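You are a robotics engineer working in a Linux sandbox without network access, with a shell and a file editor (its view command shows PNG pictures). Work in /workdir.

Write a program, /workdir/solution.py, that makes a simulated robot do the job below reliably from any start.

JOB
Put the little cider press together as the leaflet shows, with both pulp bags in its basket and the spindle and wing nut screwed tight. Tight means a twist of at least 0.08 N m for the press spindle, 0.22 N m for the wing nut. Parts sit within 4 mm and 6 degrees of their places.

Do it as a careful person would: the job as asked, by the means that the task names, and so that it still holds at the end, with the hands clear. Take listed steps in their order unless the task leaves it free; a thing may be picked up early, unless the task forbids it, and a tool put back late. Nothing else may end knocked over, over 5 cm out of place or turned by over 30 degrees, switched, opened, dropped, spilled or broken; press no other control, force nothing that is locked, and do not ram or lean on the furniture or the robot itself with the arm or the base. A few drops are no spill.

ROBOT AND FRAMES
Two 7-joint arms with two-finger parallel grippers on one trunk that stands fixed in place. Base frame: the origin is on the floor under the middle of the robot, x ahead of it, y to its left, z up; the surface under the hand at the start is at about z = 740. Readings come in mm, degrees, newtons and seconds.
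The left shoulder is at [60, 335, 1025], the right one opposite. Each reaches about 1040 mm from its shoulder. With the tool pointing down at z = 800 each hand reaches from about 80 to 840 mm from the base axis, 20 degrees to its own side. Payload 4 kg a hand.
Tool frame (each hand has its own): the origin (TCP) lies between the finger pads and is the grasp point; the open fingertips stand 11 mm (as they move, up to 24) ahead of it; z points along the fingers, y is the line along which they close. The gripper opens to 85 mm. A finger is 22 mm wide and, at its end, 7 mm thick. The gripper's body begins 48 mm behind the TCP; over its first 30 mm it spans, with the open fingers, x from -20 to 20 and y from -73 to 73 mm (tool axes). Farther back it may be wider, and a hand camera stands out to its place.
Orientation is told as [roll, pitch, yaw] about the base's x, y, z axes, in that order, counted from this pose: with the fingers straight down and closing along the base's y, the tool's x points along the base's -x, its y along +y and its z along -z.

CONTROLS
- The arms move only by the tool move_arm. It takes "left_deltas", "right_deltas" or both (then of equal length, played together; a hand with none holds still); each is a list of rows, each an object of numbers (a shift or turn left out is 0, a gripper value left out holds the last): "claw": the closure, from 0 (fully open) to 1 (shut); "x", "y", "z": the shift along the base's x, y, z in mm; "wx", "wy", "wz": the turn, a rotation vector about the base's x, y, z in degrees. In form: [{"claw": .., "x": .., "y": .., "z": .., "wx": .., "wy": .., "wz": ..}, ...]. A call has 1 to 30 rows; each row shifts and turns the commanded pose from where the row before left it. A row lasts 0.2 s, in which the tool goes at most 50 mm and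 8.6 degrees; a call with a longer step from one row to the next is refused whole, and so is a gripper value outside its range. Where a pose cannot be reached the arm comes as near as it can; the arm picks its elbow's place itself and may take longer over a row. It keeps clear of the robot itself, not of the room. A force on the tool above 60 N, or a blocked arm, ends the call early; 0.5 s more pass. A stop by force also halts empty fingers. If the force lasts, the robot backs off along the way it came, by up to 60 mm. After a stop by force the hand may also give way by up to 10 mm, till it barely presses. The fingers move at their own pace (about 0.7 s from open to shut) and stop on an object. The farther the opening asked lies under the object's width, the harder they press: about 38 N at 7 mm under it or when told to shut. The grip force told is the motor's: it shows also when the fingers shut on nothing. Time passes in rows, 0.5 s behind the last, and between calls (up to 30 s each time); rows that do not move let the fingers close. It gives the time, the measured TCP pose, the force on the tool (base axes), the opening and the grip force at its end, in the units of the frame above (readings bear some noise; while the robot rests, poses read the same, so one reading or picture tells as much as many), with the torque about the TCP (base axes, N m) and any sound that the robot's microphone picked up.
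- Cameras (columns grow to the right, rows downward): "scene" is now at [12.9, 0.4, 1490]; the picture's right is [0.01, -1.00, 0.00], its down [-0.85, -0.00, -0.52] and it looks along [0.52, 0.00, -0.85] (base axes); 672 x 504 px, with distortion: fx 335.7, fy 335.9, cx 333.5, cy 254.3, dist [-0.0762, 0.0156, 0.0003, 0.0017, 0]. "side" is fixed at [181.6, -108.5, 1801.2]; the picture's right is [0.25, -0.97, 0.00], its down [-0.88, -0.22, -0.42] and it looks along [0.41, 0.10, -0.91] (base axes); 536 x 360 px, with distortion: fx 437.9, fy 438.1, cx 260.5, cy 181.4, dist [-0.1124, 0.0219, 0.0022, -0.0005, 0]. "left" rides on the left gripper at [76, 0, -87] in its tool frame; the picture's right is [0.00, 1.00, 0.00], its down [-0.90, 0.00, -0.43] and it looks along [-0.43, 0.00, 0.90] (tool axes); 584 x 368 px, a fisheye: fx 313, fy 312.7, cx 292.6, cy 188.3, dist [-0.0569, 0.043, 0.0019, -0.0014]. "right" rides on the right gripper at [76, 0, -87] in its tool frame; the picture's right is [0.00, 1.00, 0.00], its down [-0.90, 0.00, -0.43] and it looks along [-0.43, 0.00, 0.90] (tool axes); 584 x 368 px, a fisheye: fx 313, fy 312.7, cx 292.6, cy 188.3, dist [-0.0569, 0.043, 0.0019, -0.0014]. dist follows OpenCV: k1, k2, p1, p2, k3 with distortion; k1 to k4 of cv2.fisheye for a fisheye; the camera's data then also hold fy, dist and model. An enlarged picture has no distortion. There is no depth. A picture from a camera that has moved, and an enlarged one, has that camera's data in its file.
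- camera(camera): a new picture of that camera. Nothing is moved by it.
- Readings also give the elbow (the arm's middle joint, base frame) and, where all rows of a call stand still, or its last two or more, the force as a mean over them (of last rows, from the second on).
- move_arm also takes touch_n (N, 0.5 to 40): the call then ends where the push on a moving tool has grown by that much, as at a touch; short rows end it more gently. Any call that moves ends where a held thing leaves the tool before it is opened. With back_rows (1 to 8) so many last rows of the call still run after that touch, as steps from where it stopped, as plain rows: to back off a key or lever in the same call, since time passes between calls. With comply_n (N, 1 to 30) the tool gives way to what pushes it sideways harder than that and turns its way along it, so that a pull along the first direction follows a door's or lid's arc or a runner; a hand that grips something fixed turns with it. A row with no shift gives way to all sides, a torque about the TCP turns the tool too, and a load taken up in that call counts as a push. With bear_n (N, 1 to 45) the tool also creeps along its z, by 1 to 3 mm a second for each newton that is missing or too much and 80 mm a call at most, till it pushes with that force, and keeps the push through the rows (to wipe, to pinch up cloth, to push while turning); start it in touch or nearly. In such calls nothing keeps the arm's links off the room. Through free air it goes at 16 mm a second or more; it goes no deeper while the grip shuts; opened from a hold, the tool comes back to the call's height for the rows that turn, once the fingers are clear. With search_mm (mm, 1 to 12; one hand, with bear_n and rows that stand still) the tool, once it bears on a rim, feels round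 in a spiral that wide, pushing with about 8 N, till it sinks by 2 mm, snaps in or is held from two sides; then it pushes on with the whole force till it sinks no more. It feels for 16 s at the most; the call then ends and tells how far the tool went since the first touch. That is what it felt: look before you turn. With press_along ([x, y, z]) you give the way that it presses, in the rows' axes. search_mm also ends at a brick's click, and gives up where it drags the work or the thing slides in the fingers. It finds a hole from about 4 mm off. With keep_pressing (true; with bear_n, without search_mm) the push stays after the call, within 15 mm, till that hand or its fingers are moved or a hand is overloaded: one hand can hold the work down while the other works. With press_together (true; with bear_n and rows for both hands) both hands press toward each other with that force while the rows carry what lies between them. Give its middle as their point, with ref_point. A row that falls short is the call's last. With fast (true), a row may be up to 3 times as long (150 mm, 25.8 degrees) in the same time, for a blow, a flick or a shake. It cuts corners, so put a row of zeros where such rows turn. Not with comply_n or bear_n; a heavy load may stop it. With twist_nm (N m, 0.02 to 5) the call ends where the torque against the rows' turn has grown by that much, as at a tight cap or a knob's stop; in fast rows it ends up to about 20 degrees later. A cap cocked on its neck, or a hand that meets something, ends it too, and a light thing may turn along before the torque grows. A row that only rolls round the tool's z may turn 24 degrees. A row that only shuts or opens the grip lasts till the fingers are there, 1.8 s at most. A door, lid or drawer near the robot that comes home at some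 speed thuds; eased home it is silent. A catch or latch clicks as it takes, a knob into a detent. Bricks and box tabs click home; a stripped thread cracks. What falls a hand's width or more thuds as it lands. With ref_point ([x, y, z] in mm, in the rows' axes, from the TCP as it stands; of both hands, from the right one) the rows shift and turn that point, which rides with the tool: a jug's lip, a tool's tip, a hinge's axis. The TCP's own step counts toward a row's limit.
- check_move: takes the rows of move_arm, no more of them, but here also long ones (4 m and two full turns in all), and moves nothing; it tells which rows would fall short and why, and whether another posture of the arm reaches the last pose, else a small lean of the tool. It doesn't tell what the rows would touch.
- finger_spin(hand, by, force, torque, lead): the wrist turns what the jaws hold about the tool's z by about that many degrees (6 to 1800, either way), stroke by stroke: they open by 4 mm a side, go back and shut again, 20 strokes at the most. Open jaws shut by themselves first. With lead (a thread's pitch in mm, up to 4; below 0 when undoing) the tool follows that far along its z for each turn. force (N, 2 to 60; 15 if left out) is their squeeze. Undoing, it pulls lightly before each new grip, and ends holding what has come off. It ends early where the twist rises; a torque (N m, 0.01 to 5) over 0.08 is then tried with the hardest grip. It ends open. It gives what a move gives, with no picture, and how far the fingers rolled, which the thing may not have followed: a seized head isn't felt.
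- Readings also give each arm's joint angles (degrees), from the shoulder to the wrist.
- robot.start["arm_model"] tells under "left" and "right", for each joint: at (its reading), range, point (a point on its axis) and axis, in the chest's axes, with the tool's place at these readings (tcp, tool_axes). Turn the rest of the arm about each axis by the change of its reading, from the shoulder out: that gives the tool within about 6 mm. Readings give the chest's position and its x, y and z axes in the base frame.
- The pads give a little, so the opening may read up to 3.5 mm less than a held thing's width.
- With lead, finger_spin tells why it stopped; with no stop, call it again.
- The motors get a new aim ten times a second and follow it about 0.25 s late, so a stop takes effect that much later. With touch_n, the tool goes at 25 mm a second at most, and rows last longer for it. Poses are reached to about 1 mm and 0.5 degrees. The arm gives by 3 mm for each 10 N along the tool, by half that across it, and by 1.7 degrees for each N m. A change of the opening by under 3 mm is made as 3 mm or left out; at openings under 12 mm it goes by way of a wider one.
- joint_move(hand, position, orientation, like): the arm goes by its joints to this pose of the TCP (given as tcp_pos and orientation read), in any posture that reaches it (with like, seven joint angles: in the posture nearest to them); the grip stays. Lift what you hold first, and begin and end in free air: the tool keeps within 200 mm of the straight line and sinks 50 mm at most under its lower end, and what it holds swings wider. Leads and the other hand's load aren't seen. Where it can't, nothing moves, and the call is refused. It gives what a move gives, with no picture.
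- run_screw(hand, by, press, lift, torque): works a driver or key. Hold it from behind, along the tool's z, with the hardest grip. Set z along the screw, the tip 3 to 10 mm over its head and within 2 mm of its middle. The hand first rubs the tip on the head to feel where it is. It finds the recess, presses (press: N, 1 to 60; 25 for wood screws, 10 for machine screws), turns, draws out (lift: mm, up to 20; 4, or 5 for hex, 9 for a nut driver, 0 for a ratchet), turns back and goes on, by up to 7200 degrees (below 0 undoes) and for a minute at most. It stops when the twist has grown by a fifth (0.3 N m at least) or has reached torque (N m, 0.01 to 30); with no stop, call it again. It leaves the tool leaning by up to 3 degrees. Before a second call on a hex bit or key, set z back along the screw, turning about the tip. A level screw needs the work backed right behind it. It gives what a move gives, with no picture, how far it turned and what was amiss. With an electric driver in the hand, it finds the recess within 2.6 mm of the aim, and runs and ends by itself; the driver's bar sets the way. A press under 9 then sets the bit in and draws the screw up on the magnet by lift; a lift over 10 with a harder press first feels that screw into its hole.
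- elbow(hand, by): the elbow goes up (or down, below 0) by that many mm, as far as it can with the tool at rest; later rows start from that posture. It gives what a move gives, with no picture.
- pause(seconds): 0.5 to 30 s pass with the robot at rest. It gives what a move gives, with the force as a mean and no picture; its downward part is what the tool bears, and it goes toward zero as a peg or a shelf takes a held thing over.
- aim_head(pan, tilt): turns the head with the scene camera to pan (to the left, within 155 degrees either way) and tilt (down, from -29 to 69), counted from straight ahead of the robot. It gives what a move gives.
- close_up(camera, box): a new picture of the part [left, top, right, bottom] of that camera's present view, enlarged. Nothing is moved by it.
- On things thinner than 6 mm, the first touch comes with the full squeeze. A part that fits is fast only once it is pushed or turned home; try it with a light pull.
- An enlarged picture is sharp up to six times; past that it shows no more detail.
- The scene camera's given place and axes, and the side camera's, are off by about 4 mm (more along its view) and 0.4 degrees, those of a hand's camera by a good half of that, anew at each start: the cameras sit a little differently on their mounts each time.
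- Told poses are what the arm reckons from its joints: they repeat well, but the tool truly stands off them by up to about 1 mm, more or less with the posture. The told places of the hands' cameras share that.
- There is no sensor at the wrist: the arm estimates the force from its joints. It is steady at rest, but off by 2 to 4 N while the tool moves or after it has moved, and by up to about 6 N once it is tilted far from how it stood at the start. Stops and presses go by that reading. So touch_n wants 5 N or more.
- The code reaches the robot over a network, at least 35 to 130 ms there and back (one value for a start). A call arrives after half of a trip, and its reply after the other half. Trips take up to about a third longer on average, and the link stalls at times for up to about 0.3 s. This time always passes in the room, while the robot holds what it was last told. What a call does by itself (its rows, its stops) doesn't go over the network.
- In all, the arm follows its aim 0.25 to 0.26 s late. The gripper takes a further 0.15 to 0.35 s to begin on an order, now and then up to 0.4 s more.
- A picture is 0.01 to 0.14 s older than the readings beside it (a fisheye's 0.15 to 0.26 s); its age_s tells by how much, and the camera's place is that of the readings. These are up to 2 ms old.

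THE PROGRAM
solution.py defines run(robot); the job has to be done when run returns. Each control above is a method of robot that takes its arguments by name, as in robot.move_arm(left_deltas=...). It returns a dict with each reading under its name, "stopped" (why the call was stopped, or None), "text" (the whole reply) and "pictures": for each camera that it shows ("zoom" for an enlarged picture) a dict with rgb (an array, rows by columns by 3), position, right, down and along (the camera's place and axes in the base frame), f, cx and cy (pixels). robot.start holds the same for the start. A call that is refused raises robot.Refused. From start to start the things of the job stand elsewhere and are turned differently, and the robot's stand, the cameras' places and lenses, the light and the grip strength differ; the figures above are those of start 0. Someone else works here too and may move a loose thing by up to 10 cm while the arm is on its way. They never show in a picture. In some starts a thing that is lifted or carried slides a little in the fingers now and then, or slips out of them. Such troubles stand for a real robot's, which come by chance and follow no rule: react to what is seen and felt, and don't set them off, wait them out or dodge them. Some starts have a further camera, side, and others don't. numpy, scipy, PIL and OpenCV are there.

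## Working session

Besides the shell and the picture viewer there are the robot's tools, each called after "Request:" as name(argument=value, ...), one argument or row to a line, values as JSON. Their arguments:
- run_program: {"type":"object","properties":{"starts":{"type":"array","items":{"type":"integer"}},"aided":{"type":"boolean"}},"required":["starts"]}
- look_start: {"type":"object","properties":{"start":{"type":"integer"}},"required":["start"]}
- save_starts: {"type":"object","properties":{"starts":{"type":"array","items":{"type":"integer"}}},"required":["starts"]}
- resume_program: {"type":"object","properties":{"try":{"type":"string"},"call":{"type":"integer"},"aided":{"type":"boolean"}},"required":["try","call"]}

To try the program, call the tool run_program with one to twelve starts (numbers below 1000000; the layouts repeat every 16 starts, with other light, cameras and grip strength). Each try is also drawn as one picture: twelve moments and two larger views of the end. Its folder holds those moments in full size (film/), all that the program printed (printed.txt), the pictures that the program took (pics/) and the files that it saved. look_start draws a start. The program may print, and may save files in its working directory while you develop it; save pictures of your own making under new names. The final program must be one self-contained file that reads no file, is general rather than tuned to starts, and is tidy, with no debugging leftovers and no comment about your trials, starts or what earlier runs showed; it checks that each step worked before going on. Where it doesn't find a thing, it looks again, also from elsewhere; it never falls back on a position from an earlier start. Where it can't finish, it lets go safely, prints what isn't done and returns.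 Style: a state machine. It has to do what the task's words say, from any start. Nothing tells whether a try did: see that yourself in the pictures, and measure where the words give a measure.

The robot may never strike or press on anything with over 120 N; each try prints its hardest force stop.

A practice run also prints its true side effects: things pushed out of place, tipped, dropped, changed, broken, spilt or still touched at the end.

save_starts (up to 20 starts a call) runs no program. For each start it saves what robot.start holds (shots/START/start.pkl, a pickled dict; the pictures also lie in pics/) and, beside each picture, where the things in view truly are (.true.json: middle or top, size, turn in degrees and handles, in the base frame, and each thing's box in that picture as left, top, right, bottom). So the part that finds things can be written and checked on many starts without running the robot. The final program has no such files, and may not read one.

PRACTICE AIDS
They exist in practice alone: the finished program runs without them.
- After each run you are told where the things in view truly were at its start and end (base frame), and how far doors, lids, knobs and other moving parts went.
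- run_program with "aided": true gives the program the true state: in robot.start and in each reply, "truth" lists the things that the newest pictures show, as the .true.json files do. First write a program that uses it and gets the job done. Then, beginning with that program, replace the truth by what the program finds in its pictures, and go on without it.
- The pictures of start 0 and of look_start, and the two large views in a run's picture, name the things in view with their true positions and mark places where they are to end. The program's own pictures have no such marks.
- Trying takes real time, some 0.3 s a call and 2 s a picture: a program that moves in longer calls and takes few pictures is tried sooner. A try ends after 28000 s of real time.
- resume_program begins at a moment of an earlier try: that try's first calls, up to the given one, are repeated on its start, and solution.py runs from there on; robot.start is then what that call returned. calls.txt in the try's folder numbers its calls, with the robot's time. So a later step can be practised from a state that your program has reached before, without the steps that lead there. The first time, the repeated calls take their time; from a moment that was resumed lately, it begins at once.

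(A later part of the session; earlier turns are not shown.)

```bash
cd /workdir; cat src/c_parts.py src/d_arm.py
```

```text
# ---------------------------------------------------------------- the parts, each in its own frame with z = 0 at its foot

TOOL_DOWN = np.diag([-1.0, 1.0, -1.0])
SOCKET_RADIUS = 55.3
SOCKET_BEARINGS = [22.5 + 45 * k for k in range(8)]
PAN_FLOOR, PAN_TOP, HOOP_TOP, SPINDLE_TOP = 36.0, 54.0, 157.0, 204.5
SPINDLE_LENGTH = 182.0
BAG_FLAT, BAG_HEIGHT = -17.5, 104.0
ALL_ROUND = tuple(range(0, 360, 30))


def fingertip(opening):
    """How far the fingertips stand ahead of the TCP."""
    return float(np.interp(opening, [12, 25, 42, 64, 85], [24, 23.6, 22, 17.7, 11]))


@dataclass(frozen=True)
class Grip:
    """Where the fingertips meet a part, the hand's yaw and pitch there, and the part's width between the pads."""
    tip: tuple
    yaw: float
    width: float
    gap: float = 8.0
    pitch: float = 0.0

    @property
    def opening(self):
        return self.width + 2 * self.gap

    @property
    def tool(self):
        """The tool in the part's frame."""
        axes = turn([0, self.pitch, 0]) @ turn_z(self.yaw) @ TOOL_DOWN
        return Pose(self.tip - axes[:, 2] * fingertip(self.width), axes)

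    def centred(self, pose, tool):
        """A part's pose once the pads have turned and slid it into their middle."""
        tip, closing = pose(self.tip), tool.R[:, 1]
        twist = wrap(bearing(closing) - bearing(pose.R @ heading(self.yaw + 90)), 180)
        return pose.turned_about(tip, UP * twist).shifted(closing * ((tool.p - tip) @ closing))


def both_ways(tip, yaw, width, gap=8.0):
    return [Grip(tip, yaw + half_turn, width, gap) for half_turn in (0, 180)]


def slanted(height, depths, width, gap):
    """Grips on a part that lies on its back or front; the fingertips reach so deep past its middle."""
    return [Grip((side * (11 * heading(pitch)[0] - depth), 0, height), 90 + 90 * side, width, gap, side * pitch)
            for side, depth in zip((1, -1), depths) for pitch in (40, 50, 60)]


def lying(height, rolls):
    """Poses in which a part lies along x, rolled about its length; at a roll of 180 its front is up."""
    return [Pose(UP * height, turn([roll, 0, 0]) @ turn([0, 90, 0])) for roll in rolls]


class Kind:
    """A sort of thing.

    shape is its outline and bulk the room it takes; paint tells how much a colour is like its own; it looks the
    same after a turn by period (0: it is round); grips serve to put it into the press, spare grips only to move it.
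    It stands at rest, or lies in one of the falls once it has toppled.
    """

    def __init__(self, name, shape, paint, period, bulk=None, grips=(), spare_grips=(), lift=15.0, rest=Pose(),
                 falls=()):
        self.name, self.shape, self.paint, self.period = name, shape, paint, period
        self.grips, self.spare_grips, self.lift = list(grips), list(spare_grips), lift
        self.rest, self.falls = rest, list(falls)
        self.bulk = bulk or [prism for prism in shape if prism.solid]
        self.corners = np.vstack([prism.corners for prism in self.bulk])
        self.middle = (self.corners.min(0) + self.corners.max(0)) / 2
        self.radius = float(np.linalg.norm(self.corners - self.middle, axis=1).max())
        self.skin = skin(self.bulk, 7)

    @property
    def turns(self):
        return tuple(range(0, 360, self.period)) if self.period else ALL_ROUND


def red_paint(light, warm, red):
    return ramp(red - 0.5 * warm, 0.12, 0.28)


def wood_paint(light, warm, red):
    return ramp(warm, 0.2, 0.4) * ramp(red - 0.5 * warm, 0.08, 0.02)


def pale_paint(light, warm, red):
    return ramp(warm, 0.08, 0.2) * ramp(warm, 0.85, 0.65) * ramp(red - 0.5 * warm, 0.02, -0.03)


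def walnut_paint(light, warm, red):
    return ramp(warm, 0.1, 0.22) * ramp(red - 0.5 * warm, -0.05, -0.01) * ramp(red - 0.5 * warm, 0.25, 0.15)


def brass_paint(light, warm, red):
    return ramp(warm, 0.35, 0.7) * ramp(red - 0.5 * warm, -0.02, -0.1)


def iron_paint(light, warm, red):
    return ramp(light, -0.35, -0.65) * ramp(warm, 0.3, 0.15)


SOCKETS = [Prism(turned(wall, angle), PAN_FLOOR, PAN_TOP, 2.5, foot=False, contrast=(1, 0, 0.5))
           for angle in SOCKET_BEARINGS for wall in (
    rectangle(60.7, 64.0, -20.2, 20.2), rectangle(46.6, 49.9, -17.2, 17.2),
    rectangle(49.9, 60.7, 17.6, 20.2), rectangle(49.9, 60.7, -20.2, -17.6))]
RIM = [Prism(circle(94, 96), 28, 52, 4, solid=False, contrast=(0, 0, 1.3))]
SPOUT = Prism(rectangle(-17, 17, -118, -93), 30, 46, contrast=(0, 0, 1.3))
RACK_SLOTS = [Pose.at(x, y, 6) for x in (27.5, -27.5) for y in (-75, -25, 25, 75)]
IN_HOLDER = Pose.at(z=4)

PAN = Kind("pan", RIM + [SPOUT], red_paint, 360, bulk=[Prism(circle(94, 24), 24, PAN_TOP), SPOUT])
LEAFLET = Kind("leaflet", [Prism([[0, 0], [170, 0], [158, 278]], -215, 215, 6)], None, 360,
               rest=Pose(R=turn([90, 0, 0])))
RACK = Kind("rack", [Prism(rectangle(-50, 50, -105, 105), 0, 26, 4)], wood_paint, 180)
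HOLDER = Kind("spindle holder", [Prism(rectangle(-22, 22, -22, 22), 0, 40)], wood_paint, 90)
STAVE = Kind("stave", [Prism(rectangle(-5, 5, -17, 17), 0, 115.5, 1, most=12),
                       Prism(rectangle(-3.4, 3.4, -15.4, 15.4), 115.5, 118, 0.7, foot=False, creases=True, most=10)],
             wood_paint, 180, bulk=[Prism(rectangle(-5, 5, -17, 17), 0, 118)], grips=both_ways((0, 0, 88), 90, 10, 7),
             spare_grips=slanted(70, [3.5], 34, 8), lift=28, falls=lying(5, [180]))
HOOP = Kind("hoop", [Prism(circle(67.5, 72), 0, 18.5, 4, solid=False, creases=True),
                     Prism(circle(53.5, 72), 15, 18.5, 4, hole=True, creases=True)],
            iron_paint, 0,
            bulk=[Prism(turned(np.vstack([arc(67.5, -10, 10, 3), arc(53.5, 10, -10, 2)]), angle), 0, 18.5)
                  for angle in range(0, 360, 20)],
            grips=[grip for angle in ALL_ROUND
                   for grip in both_ways((*(60.5 * heading(angle))[:2], 7.5), angle + 90, 13.5)])
SPINDLE = Kind("spindle", [Prism(circle(7, 24), 13.5, SPINDLE_LENGTH - 2, 2), Prism(circle(5, 24), 3, SPINDLE_LENGTH, 2)],
               None, 0, grips=[Grip((0, 0, SPINDLE_LENGTH - 32), angle, 14, 10) for angle in ALL_ROUND], lift=42)
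HALF_MOON = np.vstack([arc(43.6, -69.6, 69.6, 13) - [26.5, 0], [[-17, 34.5], [-17, -34.5]]])
BAG_TOP = [Prism(HALF_MOON, 100.5, 101.7, 2, contrast=(1, 0, 0))]
BAG = Kind("pulp bag", [Prism(HALF_MOON, 4, 101.7)], pale_paint, 360,
           bulk=[Prism(np.vstack([arc(44.5, -70, 70, 9) - [26.8, 0], [[-17.7, 35], [-17.7, -35]]]), 0, BAG_HEIGHT)],
           grips=both_ways((-9, 0, 80), 0, 82, 1.6), falls=lying(17.8, [180, 10, -10]),
           spare_grips=both_ways((0, 0, 78), 90, 35, 12) + slanted(60, [16.2, 2], 82, 1.6))
BOARD = Kind("board", [Prism(arc(47.6, -88.8, 88.8, 25), 0, 12), Prism(rectangle(15.5, 45.5, -6, 6), 12, 27, 2)],
             pale_paint, 360, grips=both_ways((31, 0, 14), 0, 12),
             spare_grips=both_ways((31, 0, 16), 0, 12, 6) + both_ways((30.5, 0, 16), 90, 30, 6))
BLOCK = Kind("block", [Prism(rectangle(-28, 28, -11, 11), 0, 24, 2)], walnut_paint, 180,
             grips=both_ways((0, 0, 9), 90, 56, 7), spare_grips=both_ways((0, 0, 6), 0, 22, 10))
WASHER = Kind("washer", [Prism(circle(28.5), 0, 8, 2.5, solid=False, creases=True),
                         Prism(circle(9.3, 24), 7, 8, 2, hole=True, creases=True)],
              None, 0, bulk=[Prism(circle(28.5, 16), 0, 8)], grips=[Grip((0, 0, 1.8), angle, 57) for angle in ALL_ROUND])
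NUT = Kind("wing nut", [Prism(circle(16, 36), 0, 24, 2), Prism(circle(7.2, 24), 12, 24, 2, hole=True)] + [
    Prism(turned(rectangle(inner, outer, -4.2, 4.2), angle), low, high, 2) for angle in (0, 180)
    for inner, outer, low, high in ((15, 27, 4, 27), (27, 39, 8, 32), (39, 50, 14, 34.5))],
    brass_paint, 180, grips=both_ways((0, 0, 6), 0, 32, 9))


def stocked_rack(slots):
    """The rack as it looks with staves in these slots."""
    staves = [Prism(rectangle(-5, 5, -17, 17) + slot.p[:2], 26, 123) for slot in slots]
    return Kind("rack", RACK.shape + staves, wood_paint, 180 if len(slots) == len(RACK_SLOTS) else 360)


@dataclass(eq=False)
class Seat:
    """A part's place in the pan's frame.

    The part waits at hover above it, which it nears from the side if aside is given, and is let go at release.
    """
    kind: Kind
    pose: Pose
    hover: float
    release: float = 0.0
    aside: tuple = (0, 0, 0)


def leaflet_steps():
    """The seats in the leaflet's order; those of one step may be filled in any order."""
    return [
        [Seat(STAVE, Pose.at(yaw=angle) * Pose.at(SOCKET_RADIUS, 0, PAN_FLOOR), 22) for angle in SOCKET_BEARINGS],
        [Seat(HOOP, Pose.at(z=HOOP_TOP - 18.5), 22, release=8)],
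        [Seat(SPINDLE, Pose.at(z=SPINDLE_TOP - SPINDLE_LENGTH), 36, release=11)],
        [Seat(BAG, Pose.at(27 * s, 0, PAN_FLOOR, 90 - 90 * s), 126, release=42.5, aside=(16 * s, 0, 0)) for s in (1, -1)],
        [Seat(BOARD, Pose.at(0.6 * s, 0, 140, 90 - 90 * s), 22, aside=(16 * s, 0, 0)) for s in (1, -1)],
        [Seat(BLOCK, Pose.at(0, 21.5 * s, 152), 20, aside=(0, 16 * s, 0)) for s in (1, -1)],
        [Seat(WASHER, Pose.at(z=176), 33)],
        [Seat(NUT, Pose.at(z=184), 25, release=17)]]


class Thing:
    """A thing at its place. With a carrier (the rack, the holder, the pan or a hand) it moves as that does."""

    def __init__(self, kind, pose, carrier=None):
        self.kind, self.seat = kind, None
        self.put(pose, carrier)

    def put(self, pose, carrier=None):
        self.carrier, self.local = carrier, carrier.pose.inverse() * pose if carrier else pose

    @property
    def pose(self):
        return self.carrier.pose * self.local if self.carrier else self.local

    @property
    def middle(self):
        return self.pose(self.kind.middle)

    @property
    def corners(self):
        return self.pose(self.kind.corners)

    @property
    def toppled(self):
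        return self.pose.tilt > 60 and bool(self.kind.falls)

    @property
    def body(self):
        return self.kind.bulk, self.pose

# ---------------------------------------------------------------- the arms

CAMERA = Pose((75.6, 0, -86.5), np.array([[0, 1, 0], [-0.9027, 0, -0.4302], [-0.4302, 0, 0.9027]]).T)
WRIST_TO_TCP = 309.5
UPPER_ARM, FOREARM = 420.8, 314.4
LONGEST_REACH = 724.0
FULLY_OPEN = 85.0


class Trouble(Exception):
    """A step did not go as planned."""


class Lost(Trouble):
    """The held part has left the fingers."""


def finger_prisms(opening):
    """Fingers and palm in the tool's frame."""
    inner, tip = opening / 2, fingertip(opening)
    pieces = [(11, inner, inner + 8, tip - 20, tip), (11, inner, inner + 11, tip - 38, tip - 20),
              (15, inner + 1, inner + 25, tip - 52, tip - 35), (19, 0.5 * inner + 6, 50 + 0.5 * inner, -80, tip - 52)]
    return [Prism(rectangle(-x, x, *sorted((s * y0, s * y1))), z0, z1, 10) for s in (1, -1)
            for x, y0, y1, z0, z1 in pieces] + [Prism(rectangle(-20, 20, -35, 35), -80, -48, 10)]


@functools.cache
def hand_skin(opening):
    """Points all over fingers, palm, camera and wrist, in the tool's frame."""
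    hull = [Prism(rectangle(-62, 105, -24, 24), -115, -74), Prism(circle(45, 12), -300, -80),
            Prism(rectangle(0, 86, -47, 47), -166, -134)]
    return np.vstack([skin(finger_prisms(opening), 8), skin(hull, 13)])


class Stance:
    """A place of the tool: its TCP, its yaw counted through whole turns, and its lean as a level rotation vector."""

    def __init__(self, p, yaw, lean=(0, 0, 0)):
        self.p, self.yaw, self.lean = np.array(p, float), float(yaw), np.array(lean, float)

    @staticmethod
    def of(pose, near_yaw):
        lean = swing(-UP, pose.R[:, 2])
        yaw = bearing(turn(-lean) @ -pose.R[:, 0])
        return Stance(pose.p, near_yaw + wrap(yaw - near_yaw), lean)

    @property
    def pose(self):
        return Pose(self.p, turn(self.lean) @ turn_z(self.yaw) @ TOOL_DOWN)

    def shifted(self, by):
        return Stance(self.p + by, self.yaw, self.lean)

    def at_height(self, z):
        return self.shifted(UP * (z - self.p[2]))

    def angle_to(self, other):
        return float(np.hypot(other.yaw - self.yaw, norm(other.lean - self.lean)))

    def toward(self, other, share):
        return Stance(self.p + (other.p - self.p) * share, self.yaw + (other.yaw - self.yaw) * share,
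                      self.lean + (other.lean - self.lean) * share)

    def steps(self, other, length, angle):
        count = max(1, int(np.ceil(max(norm(other.p - self.p) / length, self.angle_to(other) / angle))))
        return [self.toward(other, (i + 1) / count) for i in range(count)]


def row_between(a, b):
    step = np.r_[b.p - a.p, turn_vector(b.pose.R @ a.pose.R.T)]
    return dict(zip(("x", "y", "z", "wx", "wy", "wz"), map(float, step)))


class Link:
    """The robot with its latest readings."""

    def __init__(self, robot):
        self.robot, self.readings = robot, dict(robot.start)

    def call(self, name, **arguments):
        try:
            reply = getattr(self.robot, name)(**arguments)
        except self.robot.Refused as refusal:
            raise Trouble(f"{name} was refused: {refusal}") from refusal
        self.readings.update(reply)
        return reply

    def enlarge(self, camera, whole, pixels):
        """An enlarged picture that holds these pixels of the camera's whole present view."""
        low, high = pixels.min(0).clip(0, whole.size - 30), pixels.max(0).clip(30, whole.size)
        box = np.r_[np.floor(low), np.ceil(np.maximum(high, low + 30))]
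        return self.call("close_up", camera=camera, box=[int(b) for b in box])["pictures"]["zoom"]


class Arm:
    def __init__(self, link, name):
        self.link, self.name, self.side = link, name, 1 if name == "left" else -1
        self.shoulder = vec(60, 335 * self.side, 1025)
        self.lens = link.robot.start["pictures"][name]
        self.mount = np.zeros(6)
        self.bias = np.zeros(3)
        self.load = self.grip = self.hold = None
        self.home = Stance((320, 450 * self.side, 1060), 60 * self.side)
        self.goal = self.stance

    def reading(self, name):
        return np.array(self.link.readings[f"{self.name}_{name}"], float)

    @property
    def opening(self):
        return float(self.reading("opening"))

    @property
    def pose(self):
        """The tool's measured pose, as the latest picture's camera data would tell it."""
        axes = Rotation.from_euler("xyz", self.reading("orientation"), degrees=True).as_matrix()
        return Pose(self.reading("tcp_pos") + self.bias, axes @ TOOL_DOWN)

    @property
    def stance(self):
        pose = self.pose
        forearm = bearing(self.wrist(pose) - self.reading("elbow"))
        return Stance.of(pose, forearm + self.side * (180 - self.reading("joint angles")[6]))

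    @staticmethod
    def wrist(pose):
        return pose.p - WRIST_TO_TCP * pose.R[:, 2]

    def roll(self, stance):
        """How far the hand is rolled from the stop of its last joint."""
        return self.side * (stance.yaw - bearing(self.wrist(stance.pose) - self.shoulder))

    def stance_for(self, pose):
        return Stance.of(pose, bearing(self.wrist(pose) - self.shoulder) + 175 * self.side)

    def stretch(self, stance):
        return norm(self.wrist(stance.pose) - self.shoulder)

    def spans(self, spot, spare=0.0):
        """Whether a spot on the table is near enough for the upright hand."""
        return norm(flat(spot - self.shoulder)) < 695 - spare

    def reaches(self, stance, spare=0.0):
        """Whether the arm gets there, with so many mm of stretch and degrees of roll to spare."""
        pose = stance.pose
        span = self.wrist(pose) - self.shoulder
        length = norm(span)
        if not 260 < length < LONGEST_REACH - spare or not 8 + spare < self.roll(stance) < 338 - spare:
            return False
        bend = np.degrees(np.arccos((length ** 2 + FOREARM ** 2 - UPPER_ARM ** 2) / (2 * length * FOREARM)))
        forearm = turn(unit(np.cross(UP, span)) * bend) @ span
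        return angle_between(forearm, pose.R[:, 2]) < 112

    def eased(self, stance, spare=1.0):
        """The stance, leaned toward the shoulder about the fingertips or the load's foot until it is within reach."""
        pivot = stance.pose(self.load.local.p if self.load else vec(0, 0, 22))
        for _ in range(4):
            excess = self.stretch(stance) - (LONGEST_REACH - spare)
            if excess < 0.2:
                break
            axis = unit(np.cross(UP, self.shoulder - pivot))
            angle = np.degrees(excess / norm(self.wrist(stance.pose) - pivot))
            stance = Stance.of(stance.pose.turned_about(pivot, axis * angle), stance.yaw)
        roll = self.roll(stance)
        return Stance(stance.p, stance.yaw + self.side * (np.clip(roll, 9, 337) - roll), stance.lean)

    def outline(self, opening):
        """Points all over the hand and its load, in the tool's frame."""
        points = hand_skin(round(opening))
        return np.vstack([points, self.load.local(self.load.kind.skin)]) if self.load else points

    def play(self, rows, **options):
        """Sends rows. Gives whether they all ran."""
        for first in range(0, len(rows), 30):
            reply = self.link.call("move_arm", **{f"{self.name}_deltas": rows[first:first + 30]}, **options)
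            if reply["stopped"] or options.get("bear_n"):
                self.goal = self.stance
            self.check_load()
            if reply["stopped"]:
                return False
        return True

    def check_load(self):
        if self.load and self.opening < self.grip.width - 4.5:
            raise Lost(f"the {self.load.kind.name} has left the fingers")

    def rows(self, path, pace):
        rows, here = [], self.goal
        for stance in path:
            for step in here.steps(stance, pace, 8.0):
                rows.append(row_between(here, step))
                here = step
        self.goal = here
        return rows

    def move(self, *path):
        """Goes through free air along the stances."""
        measured = self.stance
        if norm(measured.p - self.goal.p) > 1.5 or measured.angle_to(self.goal) > 0.7:
            self.goal = measured
        if not self.play(self.rows(path, 40) + [{"x": 0.0}]):
            raise Trouble(f"the {self.name} arm was stopped: {self.link.readings['stopped']}")
        if norm(self.pose.p - self.goal.p) > 15 or self.stance.angle_to(self.goal) > 5:
            self.goal = self.stance
            raise Trouble(f"the {self.name} arm fell short")

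    def settle(self, stance, within=0.4):
        """Goes to a nearby stance and takes out what the play in the joints leaves."""
        for _ in range(4):
            measured = self.stance
            off = norm(measured.p - stance.p)
            if off < within and measured.angle_to(stance) < 0.35:
                break
            self.goal = measured
            self.play(self.rows([measured.toward(stance, 1 if off > 1.5 else 0.65)], 15) + [{"x": 0.0}])
        self.goal = stance

    def feel(self, *path, force=8.0, pace=4.5):
        """Goes slowly along the stances. Gives whether it got there without a touch."""
        return self.play(self.rows(path, pace), touch_n=force)

    def bear(self, force, rows=3, **options):
        self.play([{"x": 0.0}] * rows, bear_n=force, **options)

    @staticmethod
    def closure(opening):
        return float(np.interp(opening, [0, 12.4, 25.2, 42.4, 64.3, 85.2], [1, 0.85, 0.7, 0.5, 0.25, 0]))

    def set_opening(self, opening):
        self.play([{"claw": self.closure(opening)}])

    def look(self, points, screens=()):
        """An enlarged picture of the points from the hand's camera."""
        frame = self.pose * CAMERA
        whole = View(dict(self.lens, position=frame.p, right=frame.R[:, 0], down=frame.R[:, 1], along=frame.R[:, 2]))
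        view = View(self.link.enlarge(self.name, whole, whole.project(points)), self.mount, screens)
        view.tool = view.told * CAMERA.inverse()
        view.screens.append((finger_prisms(self.opening), view.tool))
        shift = view.tool.p - self.pose.p
        self.bias, self.goal = self.bias + shift, self.goal.shifted(shift)
        return view

    def facing(self, point, distance, roll):
        """The stance in which the camera looks at a point."""
        stance = Stance((0, 0, 0), bearing(point - self.shoulder) + self.side * roll)
        return self.eased(stance.shifted(point - (stance.pose * CAMERA)(vec(0, 0, distance))))
```

```bash
cd /workdir; cat src/e_search.py src/f_bench.py
```

```text
# ---------------------------------------------------------------- finding things

WORK_AREA = rectangle(240, 960, -640, 640)
SURE = 1.0


def gap_to(things, points):
    """How near the points come to any of the things, up to 60 mm."""
    gaps = np.full(len(points), 60.0)
    for thing in things:
        close = np.flatnonzero(((points - thing.middle) ** 2).sum(1) < (thing.kind.radius + 60) ** 2)
        local = thing.pose.inverse()(points[close])
        beyond = np.maximum(thing.kind.corners.min(0) - local, local - thing.kind.corners.max(0)).max(1) > 40
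        close, local = close[~beyond], local[~beyond]
        for prism in thing.kind.bulk if len(close) else ():
            gaps[close] = np.minimum(gaps[close], prism.distance(local))
    return gaps


class Search:
    """Looks in an enlarged picture for things that stand on a level, beside things that are known."""

    def __init__(self, view, level, known=()):
        self.view, self.level, self.known = view, level, list(known)
        scale = view.pixels_per_mm(view.on_level(view.size / 2, level))
        self.small = view.reduced(min(1.0, 1.1 / scale))
        self.scale = scale * self.small.focal[0] / view.focal[0]
        self.covered = np.zeros(self.small.rgb.shape[:2], np.uint8)
        for prisms, pose in view.screens + [thing.body for thing in known]:
            self.covered |= self.small.silhouette(prisms, pose)

    def take(self, *things):
        """Counts more things as known."""
        for thing in things:
            self.known.append(thing)
            self.covered |= self.small.silhouette(*thing.body)

    def standing(self, kind, rest, middle, yaw):
        pose = Pose.at(yaw=yaw) * rest
        return pose.shifted(flat(middle - pose(kind.middle)) + UP * self.level)

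    def paint(self, kind):
        margin = cv2.dilate(self.covered, np.ones((3, 3))) > 0
        return np.where(margin, 0, kind.paint(*self.small.colours())).astype(np.float32)

    def patches(self, kind, rest, paint):
        """The middles and sizes of the patches that have the kind's colour."""
        mask = cv2.morphologyEx((paint > 0.5).astype(np.uint8), cv2.MORPH_OPEN, np.ones((3, 3)))
        boxes = cv2.connectedComponentsWithStats(mask)[2][1:]
        for x, y, width, height, area in sorted(boxes, key=lambda box: -box[4])[:30]:
            middle = self.small.on_level((x + width / 2, y + height / 2), self.level + rest(kind.middle)[2])
            whole = self.small.silhouette(kind.bulk, self.standing(kind, rest, middle, 0)).sum()
            if inset(WORK_AREA, middle) > -60 and area > 0.15 * whole:
                yield middle, max(width, height) / self.scale / 2

    def matches(self, kind, rest, paint, middle, reach, yaws):
        """For each yaw, where near the middle the silhouette covers the colour best, and how well."""
        anchor = self.small.project(middle)
        half, slack = int(kind.radius * self.scale * 1.4) + 8, int(reach * self.scale) + 1
        corner = np.round(anchor).astype(int) - half
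        window = np.float32([[1, 0, slack - corner[0]], [0, 1, slack - corner[1]]]), (2 * (half + slack),) * 2
        colour = cv2.warpAffine(paint, *window)
        hopeful = cv2.warpAffine(paint + 0.4 * self.covered.astype(np.float32), *window, borderValue=0.4)
        for yaw in yaws:
            pose = self.standing(kind, rest, middle, yaw)
            inside, muted = (self.small.silhouette(prisms, pose, corner, (2 * half, 2 * half))
                             for prisms in (kind.bulk, [prism for prism in kind.shape if prism.mute]))
            ring = cv2.dilate(inside, np.ones((11, 11))) - cv2.dilate(inside, np.ones((3, 3)))
            inside, ring = inside > muted, ring > muted
            scores = sum(weight * cv2.matchTemplate(image, mask.astype(np.float32), cv2.TM_CCORR) / max(mask.sum(), 1)
                         for weight, image, mask in ((1, hopeful, inside), (-0.8, colour, ring)))
            _, score, _, place = cv2.minMaxLoc(scores)
            yield pose.shifted(self.small.on_level(anchor + place - slack, middle[2]) - middle), score

    def dark_spots(self, height):
        """Where small dark spots lie on grey ground."""
        light, warm, _ = self.small.colours()
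        dark = cv2.GaussianBlur(light, (0, 0), 12 * self.scale) - cv2.GaussianBlur(light, (0, 0), 2.5 * self.scale)
        dark[(self.covered > 0) | (cv2.GaussianBlur(warm, (0, 0), 4 * self.scale) > 0.15)] = 0
        rows, columns = np.nonzero((dark == cv2.dilate(dark, np.ones((21, 21)))) & (dark > 0.1))
        order = np.argsort(-dark[rows, columns])
        points = self.small.on_level(np.c_[columns, rows][order], self.level + height)
        return [point for point in points if inset(WORK_AREA, point) > 0][:30]

    def guesses(self, kind, rest, near, yaws):
        """Poses from which to fit a kind's outline, each with a score for its colour."""
        def scattered(point, score):
            points = [point, *around(point, 7)[:8], *around(point, 15)[:8]]
            return [(self.standing(kind, rest, point, 0), score) for point in points]

        if near is not None and not kind.period:
            return scattered(near, 0.45)
        if kind.paint is None:
            return [(self.standing(kind, rest, point, 0), 0.45) for point in self.dark_spots(kind.middle[2])]
        paint, guesses = self.paint(kind), []
        for middle, reach in self.patches(kind, rest, paint) if near is None else [(near, 22)]:
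            guesses += sorted(self.matches(kind, rest, paint, middle, reach, yaws), key=lambda g: -g[1])[:4]
        guesses = [guess for guess in sorted(guesses, key=lambda g: -g[1])[:8] if guess[1] > 0.3]
        if kind.period:
            return guesses
        return [guess for pose, score in guesses[:3] for guess in scattered(pose(kind.middle), score)]

    def leaflet(self):
        """The leaflet's foot is a long straight step from the table to bright paper. Gives its pose, if any."""
        light, covered = self.small.colours()[0], self.covered.astype(np.float32)
        grid = np.moveaxis(np.mgrid[520:1080:3, -600:750:3, 0:1].astype(float), 0, -1)[:, :, 0]
        feet = [(None, -np.inf)]
        for yaw in np.arange(-21, 22, 1.5):
            points = Pose.at(z=self.level, yaw=yaw)(grid)
            pixels = self.small.project(points)
            tone = sample(light, pixels)
            behind, before = np.roll(tone, -2, 0), np.roll(tone, 2, 0)
            step = ramp(behind - before, 0.05, 0.25) * ramp(behind, -0.1, 0.1) * (before > -2.5)
            step = np.where(sample(covered, pixels) > 0, 0.5, step).astype(np.float32)[2:-2]
            shares, points = 1.6 * cv2.blur(step, (140, 1)) - 0.7 * cv2.blur(step, (164, 1)), points[2:-2]
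            scores = np.where(shares > 0.6, shares - points[..., 0] / 1000, -np.inf)
            place = np.unravel_index(scores.argmax(), scores.shape)
            feet.append((Pose.at(*points[place], yaw) * LEAFLET.rest, scores[place]))
        return best(feet)[0]

    def table_front(self, nearest):
        """The x of the table's front edge: the first long line before the nearest thing, or else that thing's x."""
        points = np.moveaxis(np.mgrid[nearest + 10:nearest - 150:-2.5, -350:351:10, 0:1], 0, -1)[:, :, 0] + UP * self.level
        light = sample(self.view.tones(), self.view.project(points))[..., 0]
        lines = np.flatnonzero(np.median(np.abs(light[2:] - light[:-2]), 1) > 0.05)
        return points[lines[0] + 1, 0, 0] if len(lines) else nearest

    def find(self, kind, near=None, yaws=None, rests=None, shunned=()):
        """The best sighting of a kind, away from the shunned points, and its score, which is 2 if flawless."""
        yaws = np.arange(0, max(kind.period, 1), 12) if yaws is None else yaws
        view = copy.copy(self.view)
        view.screens = view.screens + [thing.body for thing in self.known]
        reaches = (5, 3, 2) if self.small.size[0] > 0.7 * view.size[0] else (5, 3, 1.5, 0.8)
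        sightings = [(None, 0.0)]
        for guess, score in [guess for rest in rests or [kind.rest] for guess in self.guesses(kind, rest, near, yaws)]:
            pose, share = fit(view, kind.shape, guess, (6, 6, 0, 0, 0, 8 * bool(kind.period)), reaches)
            thing = Thing(kind, pose)
            overlap = (gap_to(self.known, pose(kind.skin)) < 2).mean()
            if inset(WORK_AREA, thing.middle) > 0 and all(norm(thing.middle - point) > 20 for point in shunned):
                sightings.append((thing, score + share - 3 * max(overlap - 0.03, 0)))
        return best(sightings)


def match_pan(view, shape, pose, depths=(0,)):
    """The pan's pose by its rim and its shape as built, from a guess that may be 20 mm and 20 degrees off."""
    rim = RIM + [replace(prism, mute=True) for prism in shape]
    rough = fit(view, rim, pose, (20, 20, 0, 0, 0, 0), (22, 14, 8, 5))[0]
    spreads = (6, 6, 8 * (len(depths) > 1), 0, 0, 8)
    fits = []
    for start, yaw, depth in itertools.product((rough, pose), (0, -9, 9, -18, 18), depths):
        guess = start.shifted(depth * unit(view.eye - start.p)) * Pose.at(yaw=yaw)
        fits.append(fit(view, shape, guess, spreads))
        if fits[-1][1] > 0.85:
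            break
    return best(fits)


def match_load(view, kind, hold, pushed):
    """A held part's pose in the tool's frame, from the pose that it had there before."""
    pads = Pose.at(z=10)
    down = view.tool.R.T @ -UP

    def attempt(start, slide, tilt):
        guess = start.turned_about(pads.p, (0, tilt, 0)).shifted(slide * unit(down * [1, 0, 1]))
        pose, share = fit(view, kind.shape, view.tool * guess, (0.7, 0.2, 1, 0.2, 0.3 + 0.7 * bool(tilt), 0.3),
                          (2, 1.2, 0.7), view.tool * pads, unseen=0.7, swell=0.5)
        return view.tool.inverse() * pose, share - 0.04 * bool(slide) - 0.06 * bool(tilt)

    found, share = best(attempt(hold, slide, 0) for slide in range(0, 28, 2))
    if pushed or share < 0.7:
        tilted = [attempt(start, slide, tilt) for start in (hold, found) for slide in (0, -3)
                  for tilt in (-16, -13, *range(-10, 11, 2), 13, 16)]
        found, share = best([(found, share)] + tilted)
    return found


def match_seated(view, kind, place, axis):
    """A part's pose in or near its place, where it may have slid round the press's axis or, failing that, aside."""
    shape, give = (BAG_TOP, 3) if kind is BAG else (kind.shape, 1)
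    spreads = (give, give, 1, 0.5, 0.5, 2 * give * bool(kind.period))

    def attempt(angle, shift):
        guess = place.turned_about(axis, UP * angle).shifted(shift)
        pose, share = fit(view, shape, guess, spreads, (2 + give, 1.5, 0.8), swell=0.4)
        return pose, share - 0.05 * bool(angle) - 0.1 * any(shift)

    angles = (0, -4, 4, -8, 8, -12, 12, -17, 17, -22, 22) if kind in (BAG, BOARD, BLOCK, NUT) else (0,)
    found = best(attempt(angle, np.zeros(3)) for angle in angles)
    if found[1] < 0.75 and kind is NUT:
        found = best([found] + [attempt(angle, np.zeros(3)) for angle in range(-90, 90, 5)])
    if found[1] < 0.65 and kind in (BOARD, BLOCK):
        shifts = np.vstack([around(np.zeros(3), radius)[:8] for radius in (5, 10)])
        found = best([found] + [attempt(angle, shift) for angle in (0, -8, 8) for shift in shifts])
    return found


def face_spout(views, pose):
    """The pan's pose, turned by whole sockets so that its spout lies where the views show red."""
    def redness(guess):
        points = guess([(x, y, 44) for x in (-12, 0, 12) for y in (-103, -108, -113)])
        paints = [red_paint(*np.moveaxis(sample(np.dstack(view.colours()), view.project(points)), 1, 0))[view.shows(points)]
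                  for view in views]
        return np.concatenate(paints + [[0.3]]).mean()

    return max((pose * Pose.at(yaw=45 * k) for k in range(8)), key=redness)


def adjust_mount(sightings, pan, pan_spreads):
    """How a hand's camera truly sits, and the pan's pose, from views of its sockets."""
    edges = [Edges(view, SOCKETS, pose, 0.8) for view, pose in sightings]
    spreads = np.r_[2.5, 2.5, 6, 0.25, 0.25, 0.25, pan_spreads]

    def misses(step):
        return np.concatenate([e.misses(pan.nudged(step[6:]), e.view.told.nudged(step[:6])) * e.weights for e in edges])

    step = solve(misses, spreads, 5.0)
    if np.median(np.abs(misses(step))) > 0.8:
        raise Trouble("the views of the pan do not agree")
    return step[:6], pan.nudged(step[6:])


# ---------------------------------------------------------------- what stands on the table

LOOSE_KINDS = (BAG, HOOP, BOARD, BLOCK, NUT, WASHER, STAVE)
PARKED_HAND = Kind("parked hand", [Prism(circle(115, 12), 0, 700)], None, 0)
NEAR = 12.0


class Bench:
    """The things on the table and the seats that they are to fill."""

    def __init__(self):
        self.level = 740.0
        self.steps = leaflet_steps()
        self.things, self.shunned, self.upset = [], [], set()
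        self.area = np.zeros((0, 2))
        self.pan = self.overview = None

    def of(self, kind):
        return [thing for thing in self.things if thing.kind is kind]

    def on(self, carrier):
        return [thing for thing in self.things if thing.carrier is carrier]

    def standing(self, but=None):
        """All things that no hand holds."""
        return [thing for thing in self.things if thing is not but and not isinstance(thing.carrier, Arm)]

    def screens(self, but=None):
        """The bodies that may hide a thing; the parts in the pan belong to its shape."""
        return [thing.body for thing in self.standing(but)
                if thing is not self.pan and not (but is self.pan and thing.carrier is but)]

    def press(self):
        """The shape of the pan with the parts in it."""
        shape = SOCKETS + RIM * bool(self.on(self.pan))
        for part in self.on(self.pan):
            shape += [prism.placed(part.local, mute=True) for prism in part.kind.bulk if part.kind is not STAVE]
            if part.kind in (STAVE, HOOP, SPINDLE):
                shape += [prism.placed(part.local, step=3) for prism in part.kind.shape]
        return shape

    def spare(self, kind):
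        return [thing for thing in self.of(kind) if not thing.seat]

    def open_seats(self):
        """The seats that are still empty, step by step."""
        filled = [thing.seat for thing in self.things]
        steps = [[seat for seat in step if seat not in filled] for step in self.steps]
        return [step for step in steps if step]

    def lacks(self, kind):
        """How many things of a kind have yet to be found."""
        return max(sum(seat.kind is kind for step in self.steps for seat in step), 1) - len(self.of(kind))

    def looks(self, kind):
        """A kind as it now looks, which for the pan and the rack depends on the parts in them."""
        if kind is PAN and self.pan and self.on(self.pan):
            return Kind("pan", PAN.shape + [Prism(circle(63, 12), PAN_FLOOR, HOOP_TOP, mute=True)], red_paint, 360, PAN.bulk)
        if kind is not RACK:
            return kind
        return stocked_rack([stave.local for stave in self.on(self.of(RACK)[0])] if self.of(RACK) else RACK_SLOTS)

    def add(self, kind, pose):
        thing = Thing(kind, pose)
        stock = {RACK: [(STAVE, slot) for slot in RACK_SLOTS], HOLDER: [(SPINDLE, IN_HOLDER)]}.get(kind, [])
        self.things += [thing] + [Thing(part, pose * place, thing) for part, place in stock]
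        self.pan = thing if kind is PAN else self.pan
        return thing

    def discover(self, search, kind):
        """Looks for the things of a kind that have yet to be found. Gives whether one was."""
        lacking = self.lacks(kind)
        for _ in range(lacking if kind is not STAVE or self.of(RACK) else 0):
            shunned = [point for sort, point in self.shunned if sort is kind]
            found, score = search.find(self.looks(kind), shunned=shunned)
            if kind in self.upset and kind.falls:
                found, score = best([(found, score), search.find(kind, rests=kind.falls, shunned=shunned)])
            if score < SURE:
                break
            thing = self.add(kind, found.pose)
            search.take(thing, *self.on(thing))
        return self.lacks(kind) < lacking

    def follow(self, search, thing):
        """Looks whether the pan, the rack or the holder has been moved."""
        looks, pose = self.looks(thing.kind), thing.pose
        found, score = search.find(looks, near=pose(looks.middle), yaws=[pose.yaw])
        if score < SURE or norm(found.pose.p - pose.p) > 10:
            found, score = best([(found, score), search.find(looks, yaws=pose.yaw + np.arange(-36, 37, 12))])
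            if score >= SURE and norm(found.pose.p - pose.p) > 10:
                thing.put(Pose.at(*found.pose.p, pose.yaw + wrap(found.pose.yaw - pose.yaw, looks.period)))

    def survey(self, view):
        """Brings all places up to date from a picture of the whole table."""
        self.overview = view
        self.things = [thing for thing in self.things if thing.carrier or thing.kind not in LOOSE_KINDS]
        search = Search(view, self.level)
        for kind in (PAN, RACK, BAG, LEAFLET, HOLDER) + LOOSE_KINDS[1:]:
            for thing in self.of(kind) if kind not in LOOSE_KINDS else ():
                if kind is PAN or self.on(thing):
                    self.follow(search, thing)
                search.take(thing, *self.on(thing))
            if kind is not LEAFLET:
                self.discover(search, kind)
            elif self.lacks(kind) and (pose := search.leaflet()):
                search.take(self.add(kind, pose))
        corners = [thing.corners for thing in self.standing() if thing.kind is not LEAFLET]
        if corners:
            outline = np.vstack([hull(np.vstack(corners)), self.area])
            front = search.table_front(np.vstack(corners)[:, 0].min())
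            self.area = hull(np.vstack([outline, outline * [0, 1] + [front, 0]]).clip([front, -np.inf]))

    def room(self, arm, points, but=None):
        """How near these points of an arm come to any thing or to the other, parked hand."""
        parked = Thing(PARKED_HAND, Pose.at(arm.home.p[0], -arm.home.p[1], self.level))
        return float(gap_to(self.standing(but) + [parked], points).min())

    def route(self, arm, goal, opening):
        """Three legs, up, across and down, each a list of stances with the room around the hand there."""
        before, after = arm.outline(arm.opening), arm.outline(opening)
        outlines = (before, np.vstack([before, after]), after)
        for height in (135, 175, 220, 265):
            tops = [end.shifted(UP * max(self.level + height - end.pose(outlines[1])[:, 2].min(), 0))
                    for end in (arm.goal, goal)]
            legs = [[arm.eased(stance) for stance in [a] + a.steps(b, 28, 7.5)]
                    for a, b in itertools.pairwise([arm.goal, *tops, goal])]
            if all(arm.reaches(stance) for leg in legs for stance in leg):
                up, across, down = ([(stance, self.room(arm, stance.pose(outline))) for stance in leg]
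                                    for leg, outline in zip(legs, outlines))
                if min(room for _, room in across) >= NEAR and min(room for _, room in down) > 0:
                    return up, across, down
        return None

    def free_poses(self, part, allowed):
        """Poses in which a part could be set down on the allowed spots of the table, the best first."""
        kind = part.kind
        grid = [vec(*p, self.level) for p in np.mgrid[260:900:20, -500:500:20].reshape(2, -1).T]
        spots = np.array([spot for spot in grid if inset(self.area, spot) > 25 and allowed(spot)])
        if not len(spots):
            return []
        foot = skin([Prism(hull(kind.corners - kind.middle), 4, 4)], 12)
        radius = np.linalg.norm(foot, axis=1).max()
        costs = 100 * self.overview.clutter(spots, radius + 10) + np.linalg.norm(spots - part.middle, axis=1) / 40
        for sort, point in self.shunned:
            costs += 50 * (sort is None) * (np.linalg.norm(spots - point, axis=1) < 2 * radius)
        poses = []
        for yaw in ALL_ROUND:
            points = spots[:, None] + Pose.at(yaw=yaw)(foot)
            gaps = gap_to(self.standing(part), points.reshape(-1, 3)).reshape(points.shape[:2])
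            gaps = np.minimum(gaps, inset(self.area, points) - 8).min(1).clip(None, 45)
            poses += [(cost - gap, Pose.at(*spot, yaw) * Pose(-flat(kind.middle)))
                      for spot, cost, gap in zip(spots, costs, gaps) if gap > 8]
        return [pose for _, pose in sorted(poses, key=lambda pair: pair[0])]


# ---------------------------------------------------------------- choosing a grip

@dataclass
class Plan:
    """An arm takes a part with the tool at a pose in the part's frame.

    With a seat, the goal is the part's pose in the pan's frame; without, it is a spot on the table.
    """
    arm: Arm
    part: Thing
    grip: Grip
    tool: Pose
    goal: Pose = None
    seat: Seat = None
    cost: float = 0.0

    @property
    def pick(self):
        return self.arm.stance_for(self.part.pose * self.tool)

    def over(self, rise):
        """The stance in which the fingertips stand so far above the part."""
        pick = self.pick
        return self.arm.eased(pick.shifted(UP * (rise + self.part.corners[:, 2].max() - pick.p[2] + 22)))


def strain(arm, stance, roll=175):
    """Grows as a stance nears the arm's limits."""
    return abs(arm.roll(stance) - roll) / 120 + max(arm.stretch(stance) - 690, 0) / 15


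def grasps(bench, arm, part, grips, lean, ignored=None):
    """The ways in which an arm can take a part; with lean, the hand may lean to reach it."""
    for grip in grips:
        if bool(grip.pitch) != part.toppled:
            continue
        stance = exact = arm.stance_for(part.pose * grip.tool)
        if lean and not grip.pitch:
            stance = arm.eased(exact, spare=9)
            fingers = hand_skin(round(grip.width))
            stance = stance.shifted(UP * (exact.pose(fingers)[:, 2].min() - stance.pose(fingers)[:, 2].min()))
        plan = Plan(arm, part, grip, part.pose.inverse() * stance.pose)
        if norm(stance.lean) > (55 if grip.pitch else 28) or not arm.reaches(stance, 6):
            continue
        if not (lean or arm.reaches(stance.shifted(UP * part.kind.lift))):
            continue
        hand = stance.pose(hand_skin(round(grip.opening)))
        room = bench.room(arm, hand, ignored or part)
        if room > (0.5 if part.carrier else 3) and gap_to([part], hand).min() > grip.gap / 4:
            sideways = abs(stance.lean @ stance.pose.R[:, 0])
            slant = abs(norm(stance.lean) - 40 * part.toppled)
            plan.cost = strain(arm, stance) + max(18 - room, 0) / 3 + slant / 8 + sideways / 3 + 8 / grip.gap
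            yield plan


def direct_plan(bench, arm, parts, seat, ignored=None):
    """The best way for an arm to take one of the parts straight to the seat, if there is one."""
    kind, pan, plans = seat.kind, bench.pan.pose, []
    neighbours = [thing.local.p for thing in bench.on(bench.pan) if kind is STAVE]
    roll = 175 + 100 * arm.side * (kind is NUT)
    for part in parts:
        for plan, yaw in itertools.product(grasps(bench, arm, part, kind.grips, False, ignored), kind.turns):
            goal = seat.pose * Pose.at(yaw=yaw)
            tool = goal.shifted(UP * seat.release) * plan.tool
            put = arm.stance_for(pan * tool)
            if arm.reaches(put, 6) and arm.reaches(put.shifted(UP * min(seat.hover - seat.release, 40))):
                blind = sum(norm(flat(p - (tool * CAMERA).p)) < 55 for p in neighbours)
                cost = plan.cost + strain(arm, put, roll) + abs(put.yaw - plan.pick.yaw) / 200 + 3 * blind
                plans.append((Plan(arm, part, plan.grip, plan.tool, goal, seat, cost), put))
    for plan, put in sorted(plans, key=lambda pair: pair[0].cost):
        if bench.room(arm, put.shifted(UP * 3).pose(hand_skin(round(plan.grip.opening))), ignored or plan.part) > 0.3:
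            return plan
    return None


def relay_plan(bench, arms, builder, parts, seat, spared=()):
    """A way to set one of the parts down where the builder can take it to the seat, if there is one.

    The table within reach of the spared arms is left free.
    """
    kind = seat.kind

    @functools.cache
    def goals(arm, part):
        return bench.free_poses(part, lambda spot: arm.spans(spot) and builder.spans(spot)
                                and not any(other.spans(spot, -90) for other in spared))

    @functools.cache
    def onward(part, goal):
        return direct_plan(bench, builder, [Thing(kind, goal)], seat, part)

    def choices(plan):
        arm, part, hand = plan.arm, plan.part, hand_skin(round(plan.grip.opening))
        puts = ((goal, arm.stance_for(goal * plan.tool)) for goal in goals(arm, part))
        for goal, put in itertools.islice(((goal, put) for goal, put in puts if arm.reaches(put, 15)), 200):
            room = bench.room(arm, put.pose(hand), part)
            if room > 6 and onward(part, goal):
                cost = strain(arm, put) + max(18 - room, 0) / 3 + abs(put.yaw - plan.pick.yaw) / 200
                yield replace(plan, goal=goal, cost=cost + onward(part, goal).cost)

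    plans = [plan for arm in arms for part in parts
             for plan in grasps(bench, arm, part, kind.spare_grips + kind.grips, True)]
    for plan in sorted(plans, key=lambda plan: plan.cost)[:12]:
        if found := list(itertools.islice(choices(plan), 12)):
            return min(found, key=lambda choice: choice.cost)
    return None


def righting_plan(bench, arms, builder, parts, seat):
    """A way to stand a toppled part on its other end, if there is one."""
    toppled = [part for part in parts if part.toppled]
    for part in toppled:
        part.put(part.pose.turned_about(part.middle, part.pose.R[:, 0] * 180))
    return relay_plan(bench, arms, builder, toppled, seat)


def clearing_plan(bench, builder, helper):
    """A way to move a part out of the strip of table that both arms reach, if there is one."""
    seats = {seat.kind: seat for step in bench.open_seats() for seat in step}
    parts = [part for part in bench.on(None) if part.kind in seats and helper.spans(part.middle, -40)]
    for part in sorted(parts, key=lambda part: max(norm(part.middle - arm.shoulder) for arm in (builder, helper))):
        if plan := relay_plan(bench, [builder], builder, [part], seats[part.kind], [helper]):
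            return plan
    return None
```

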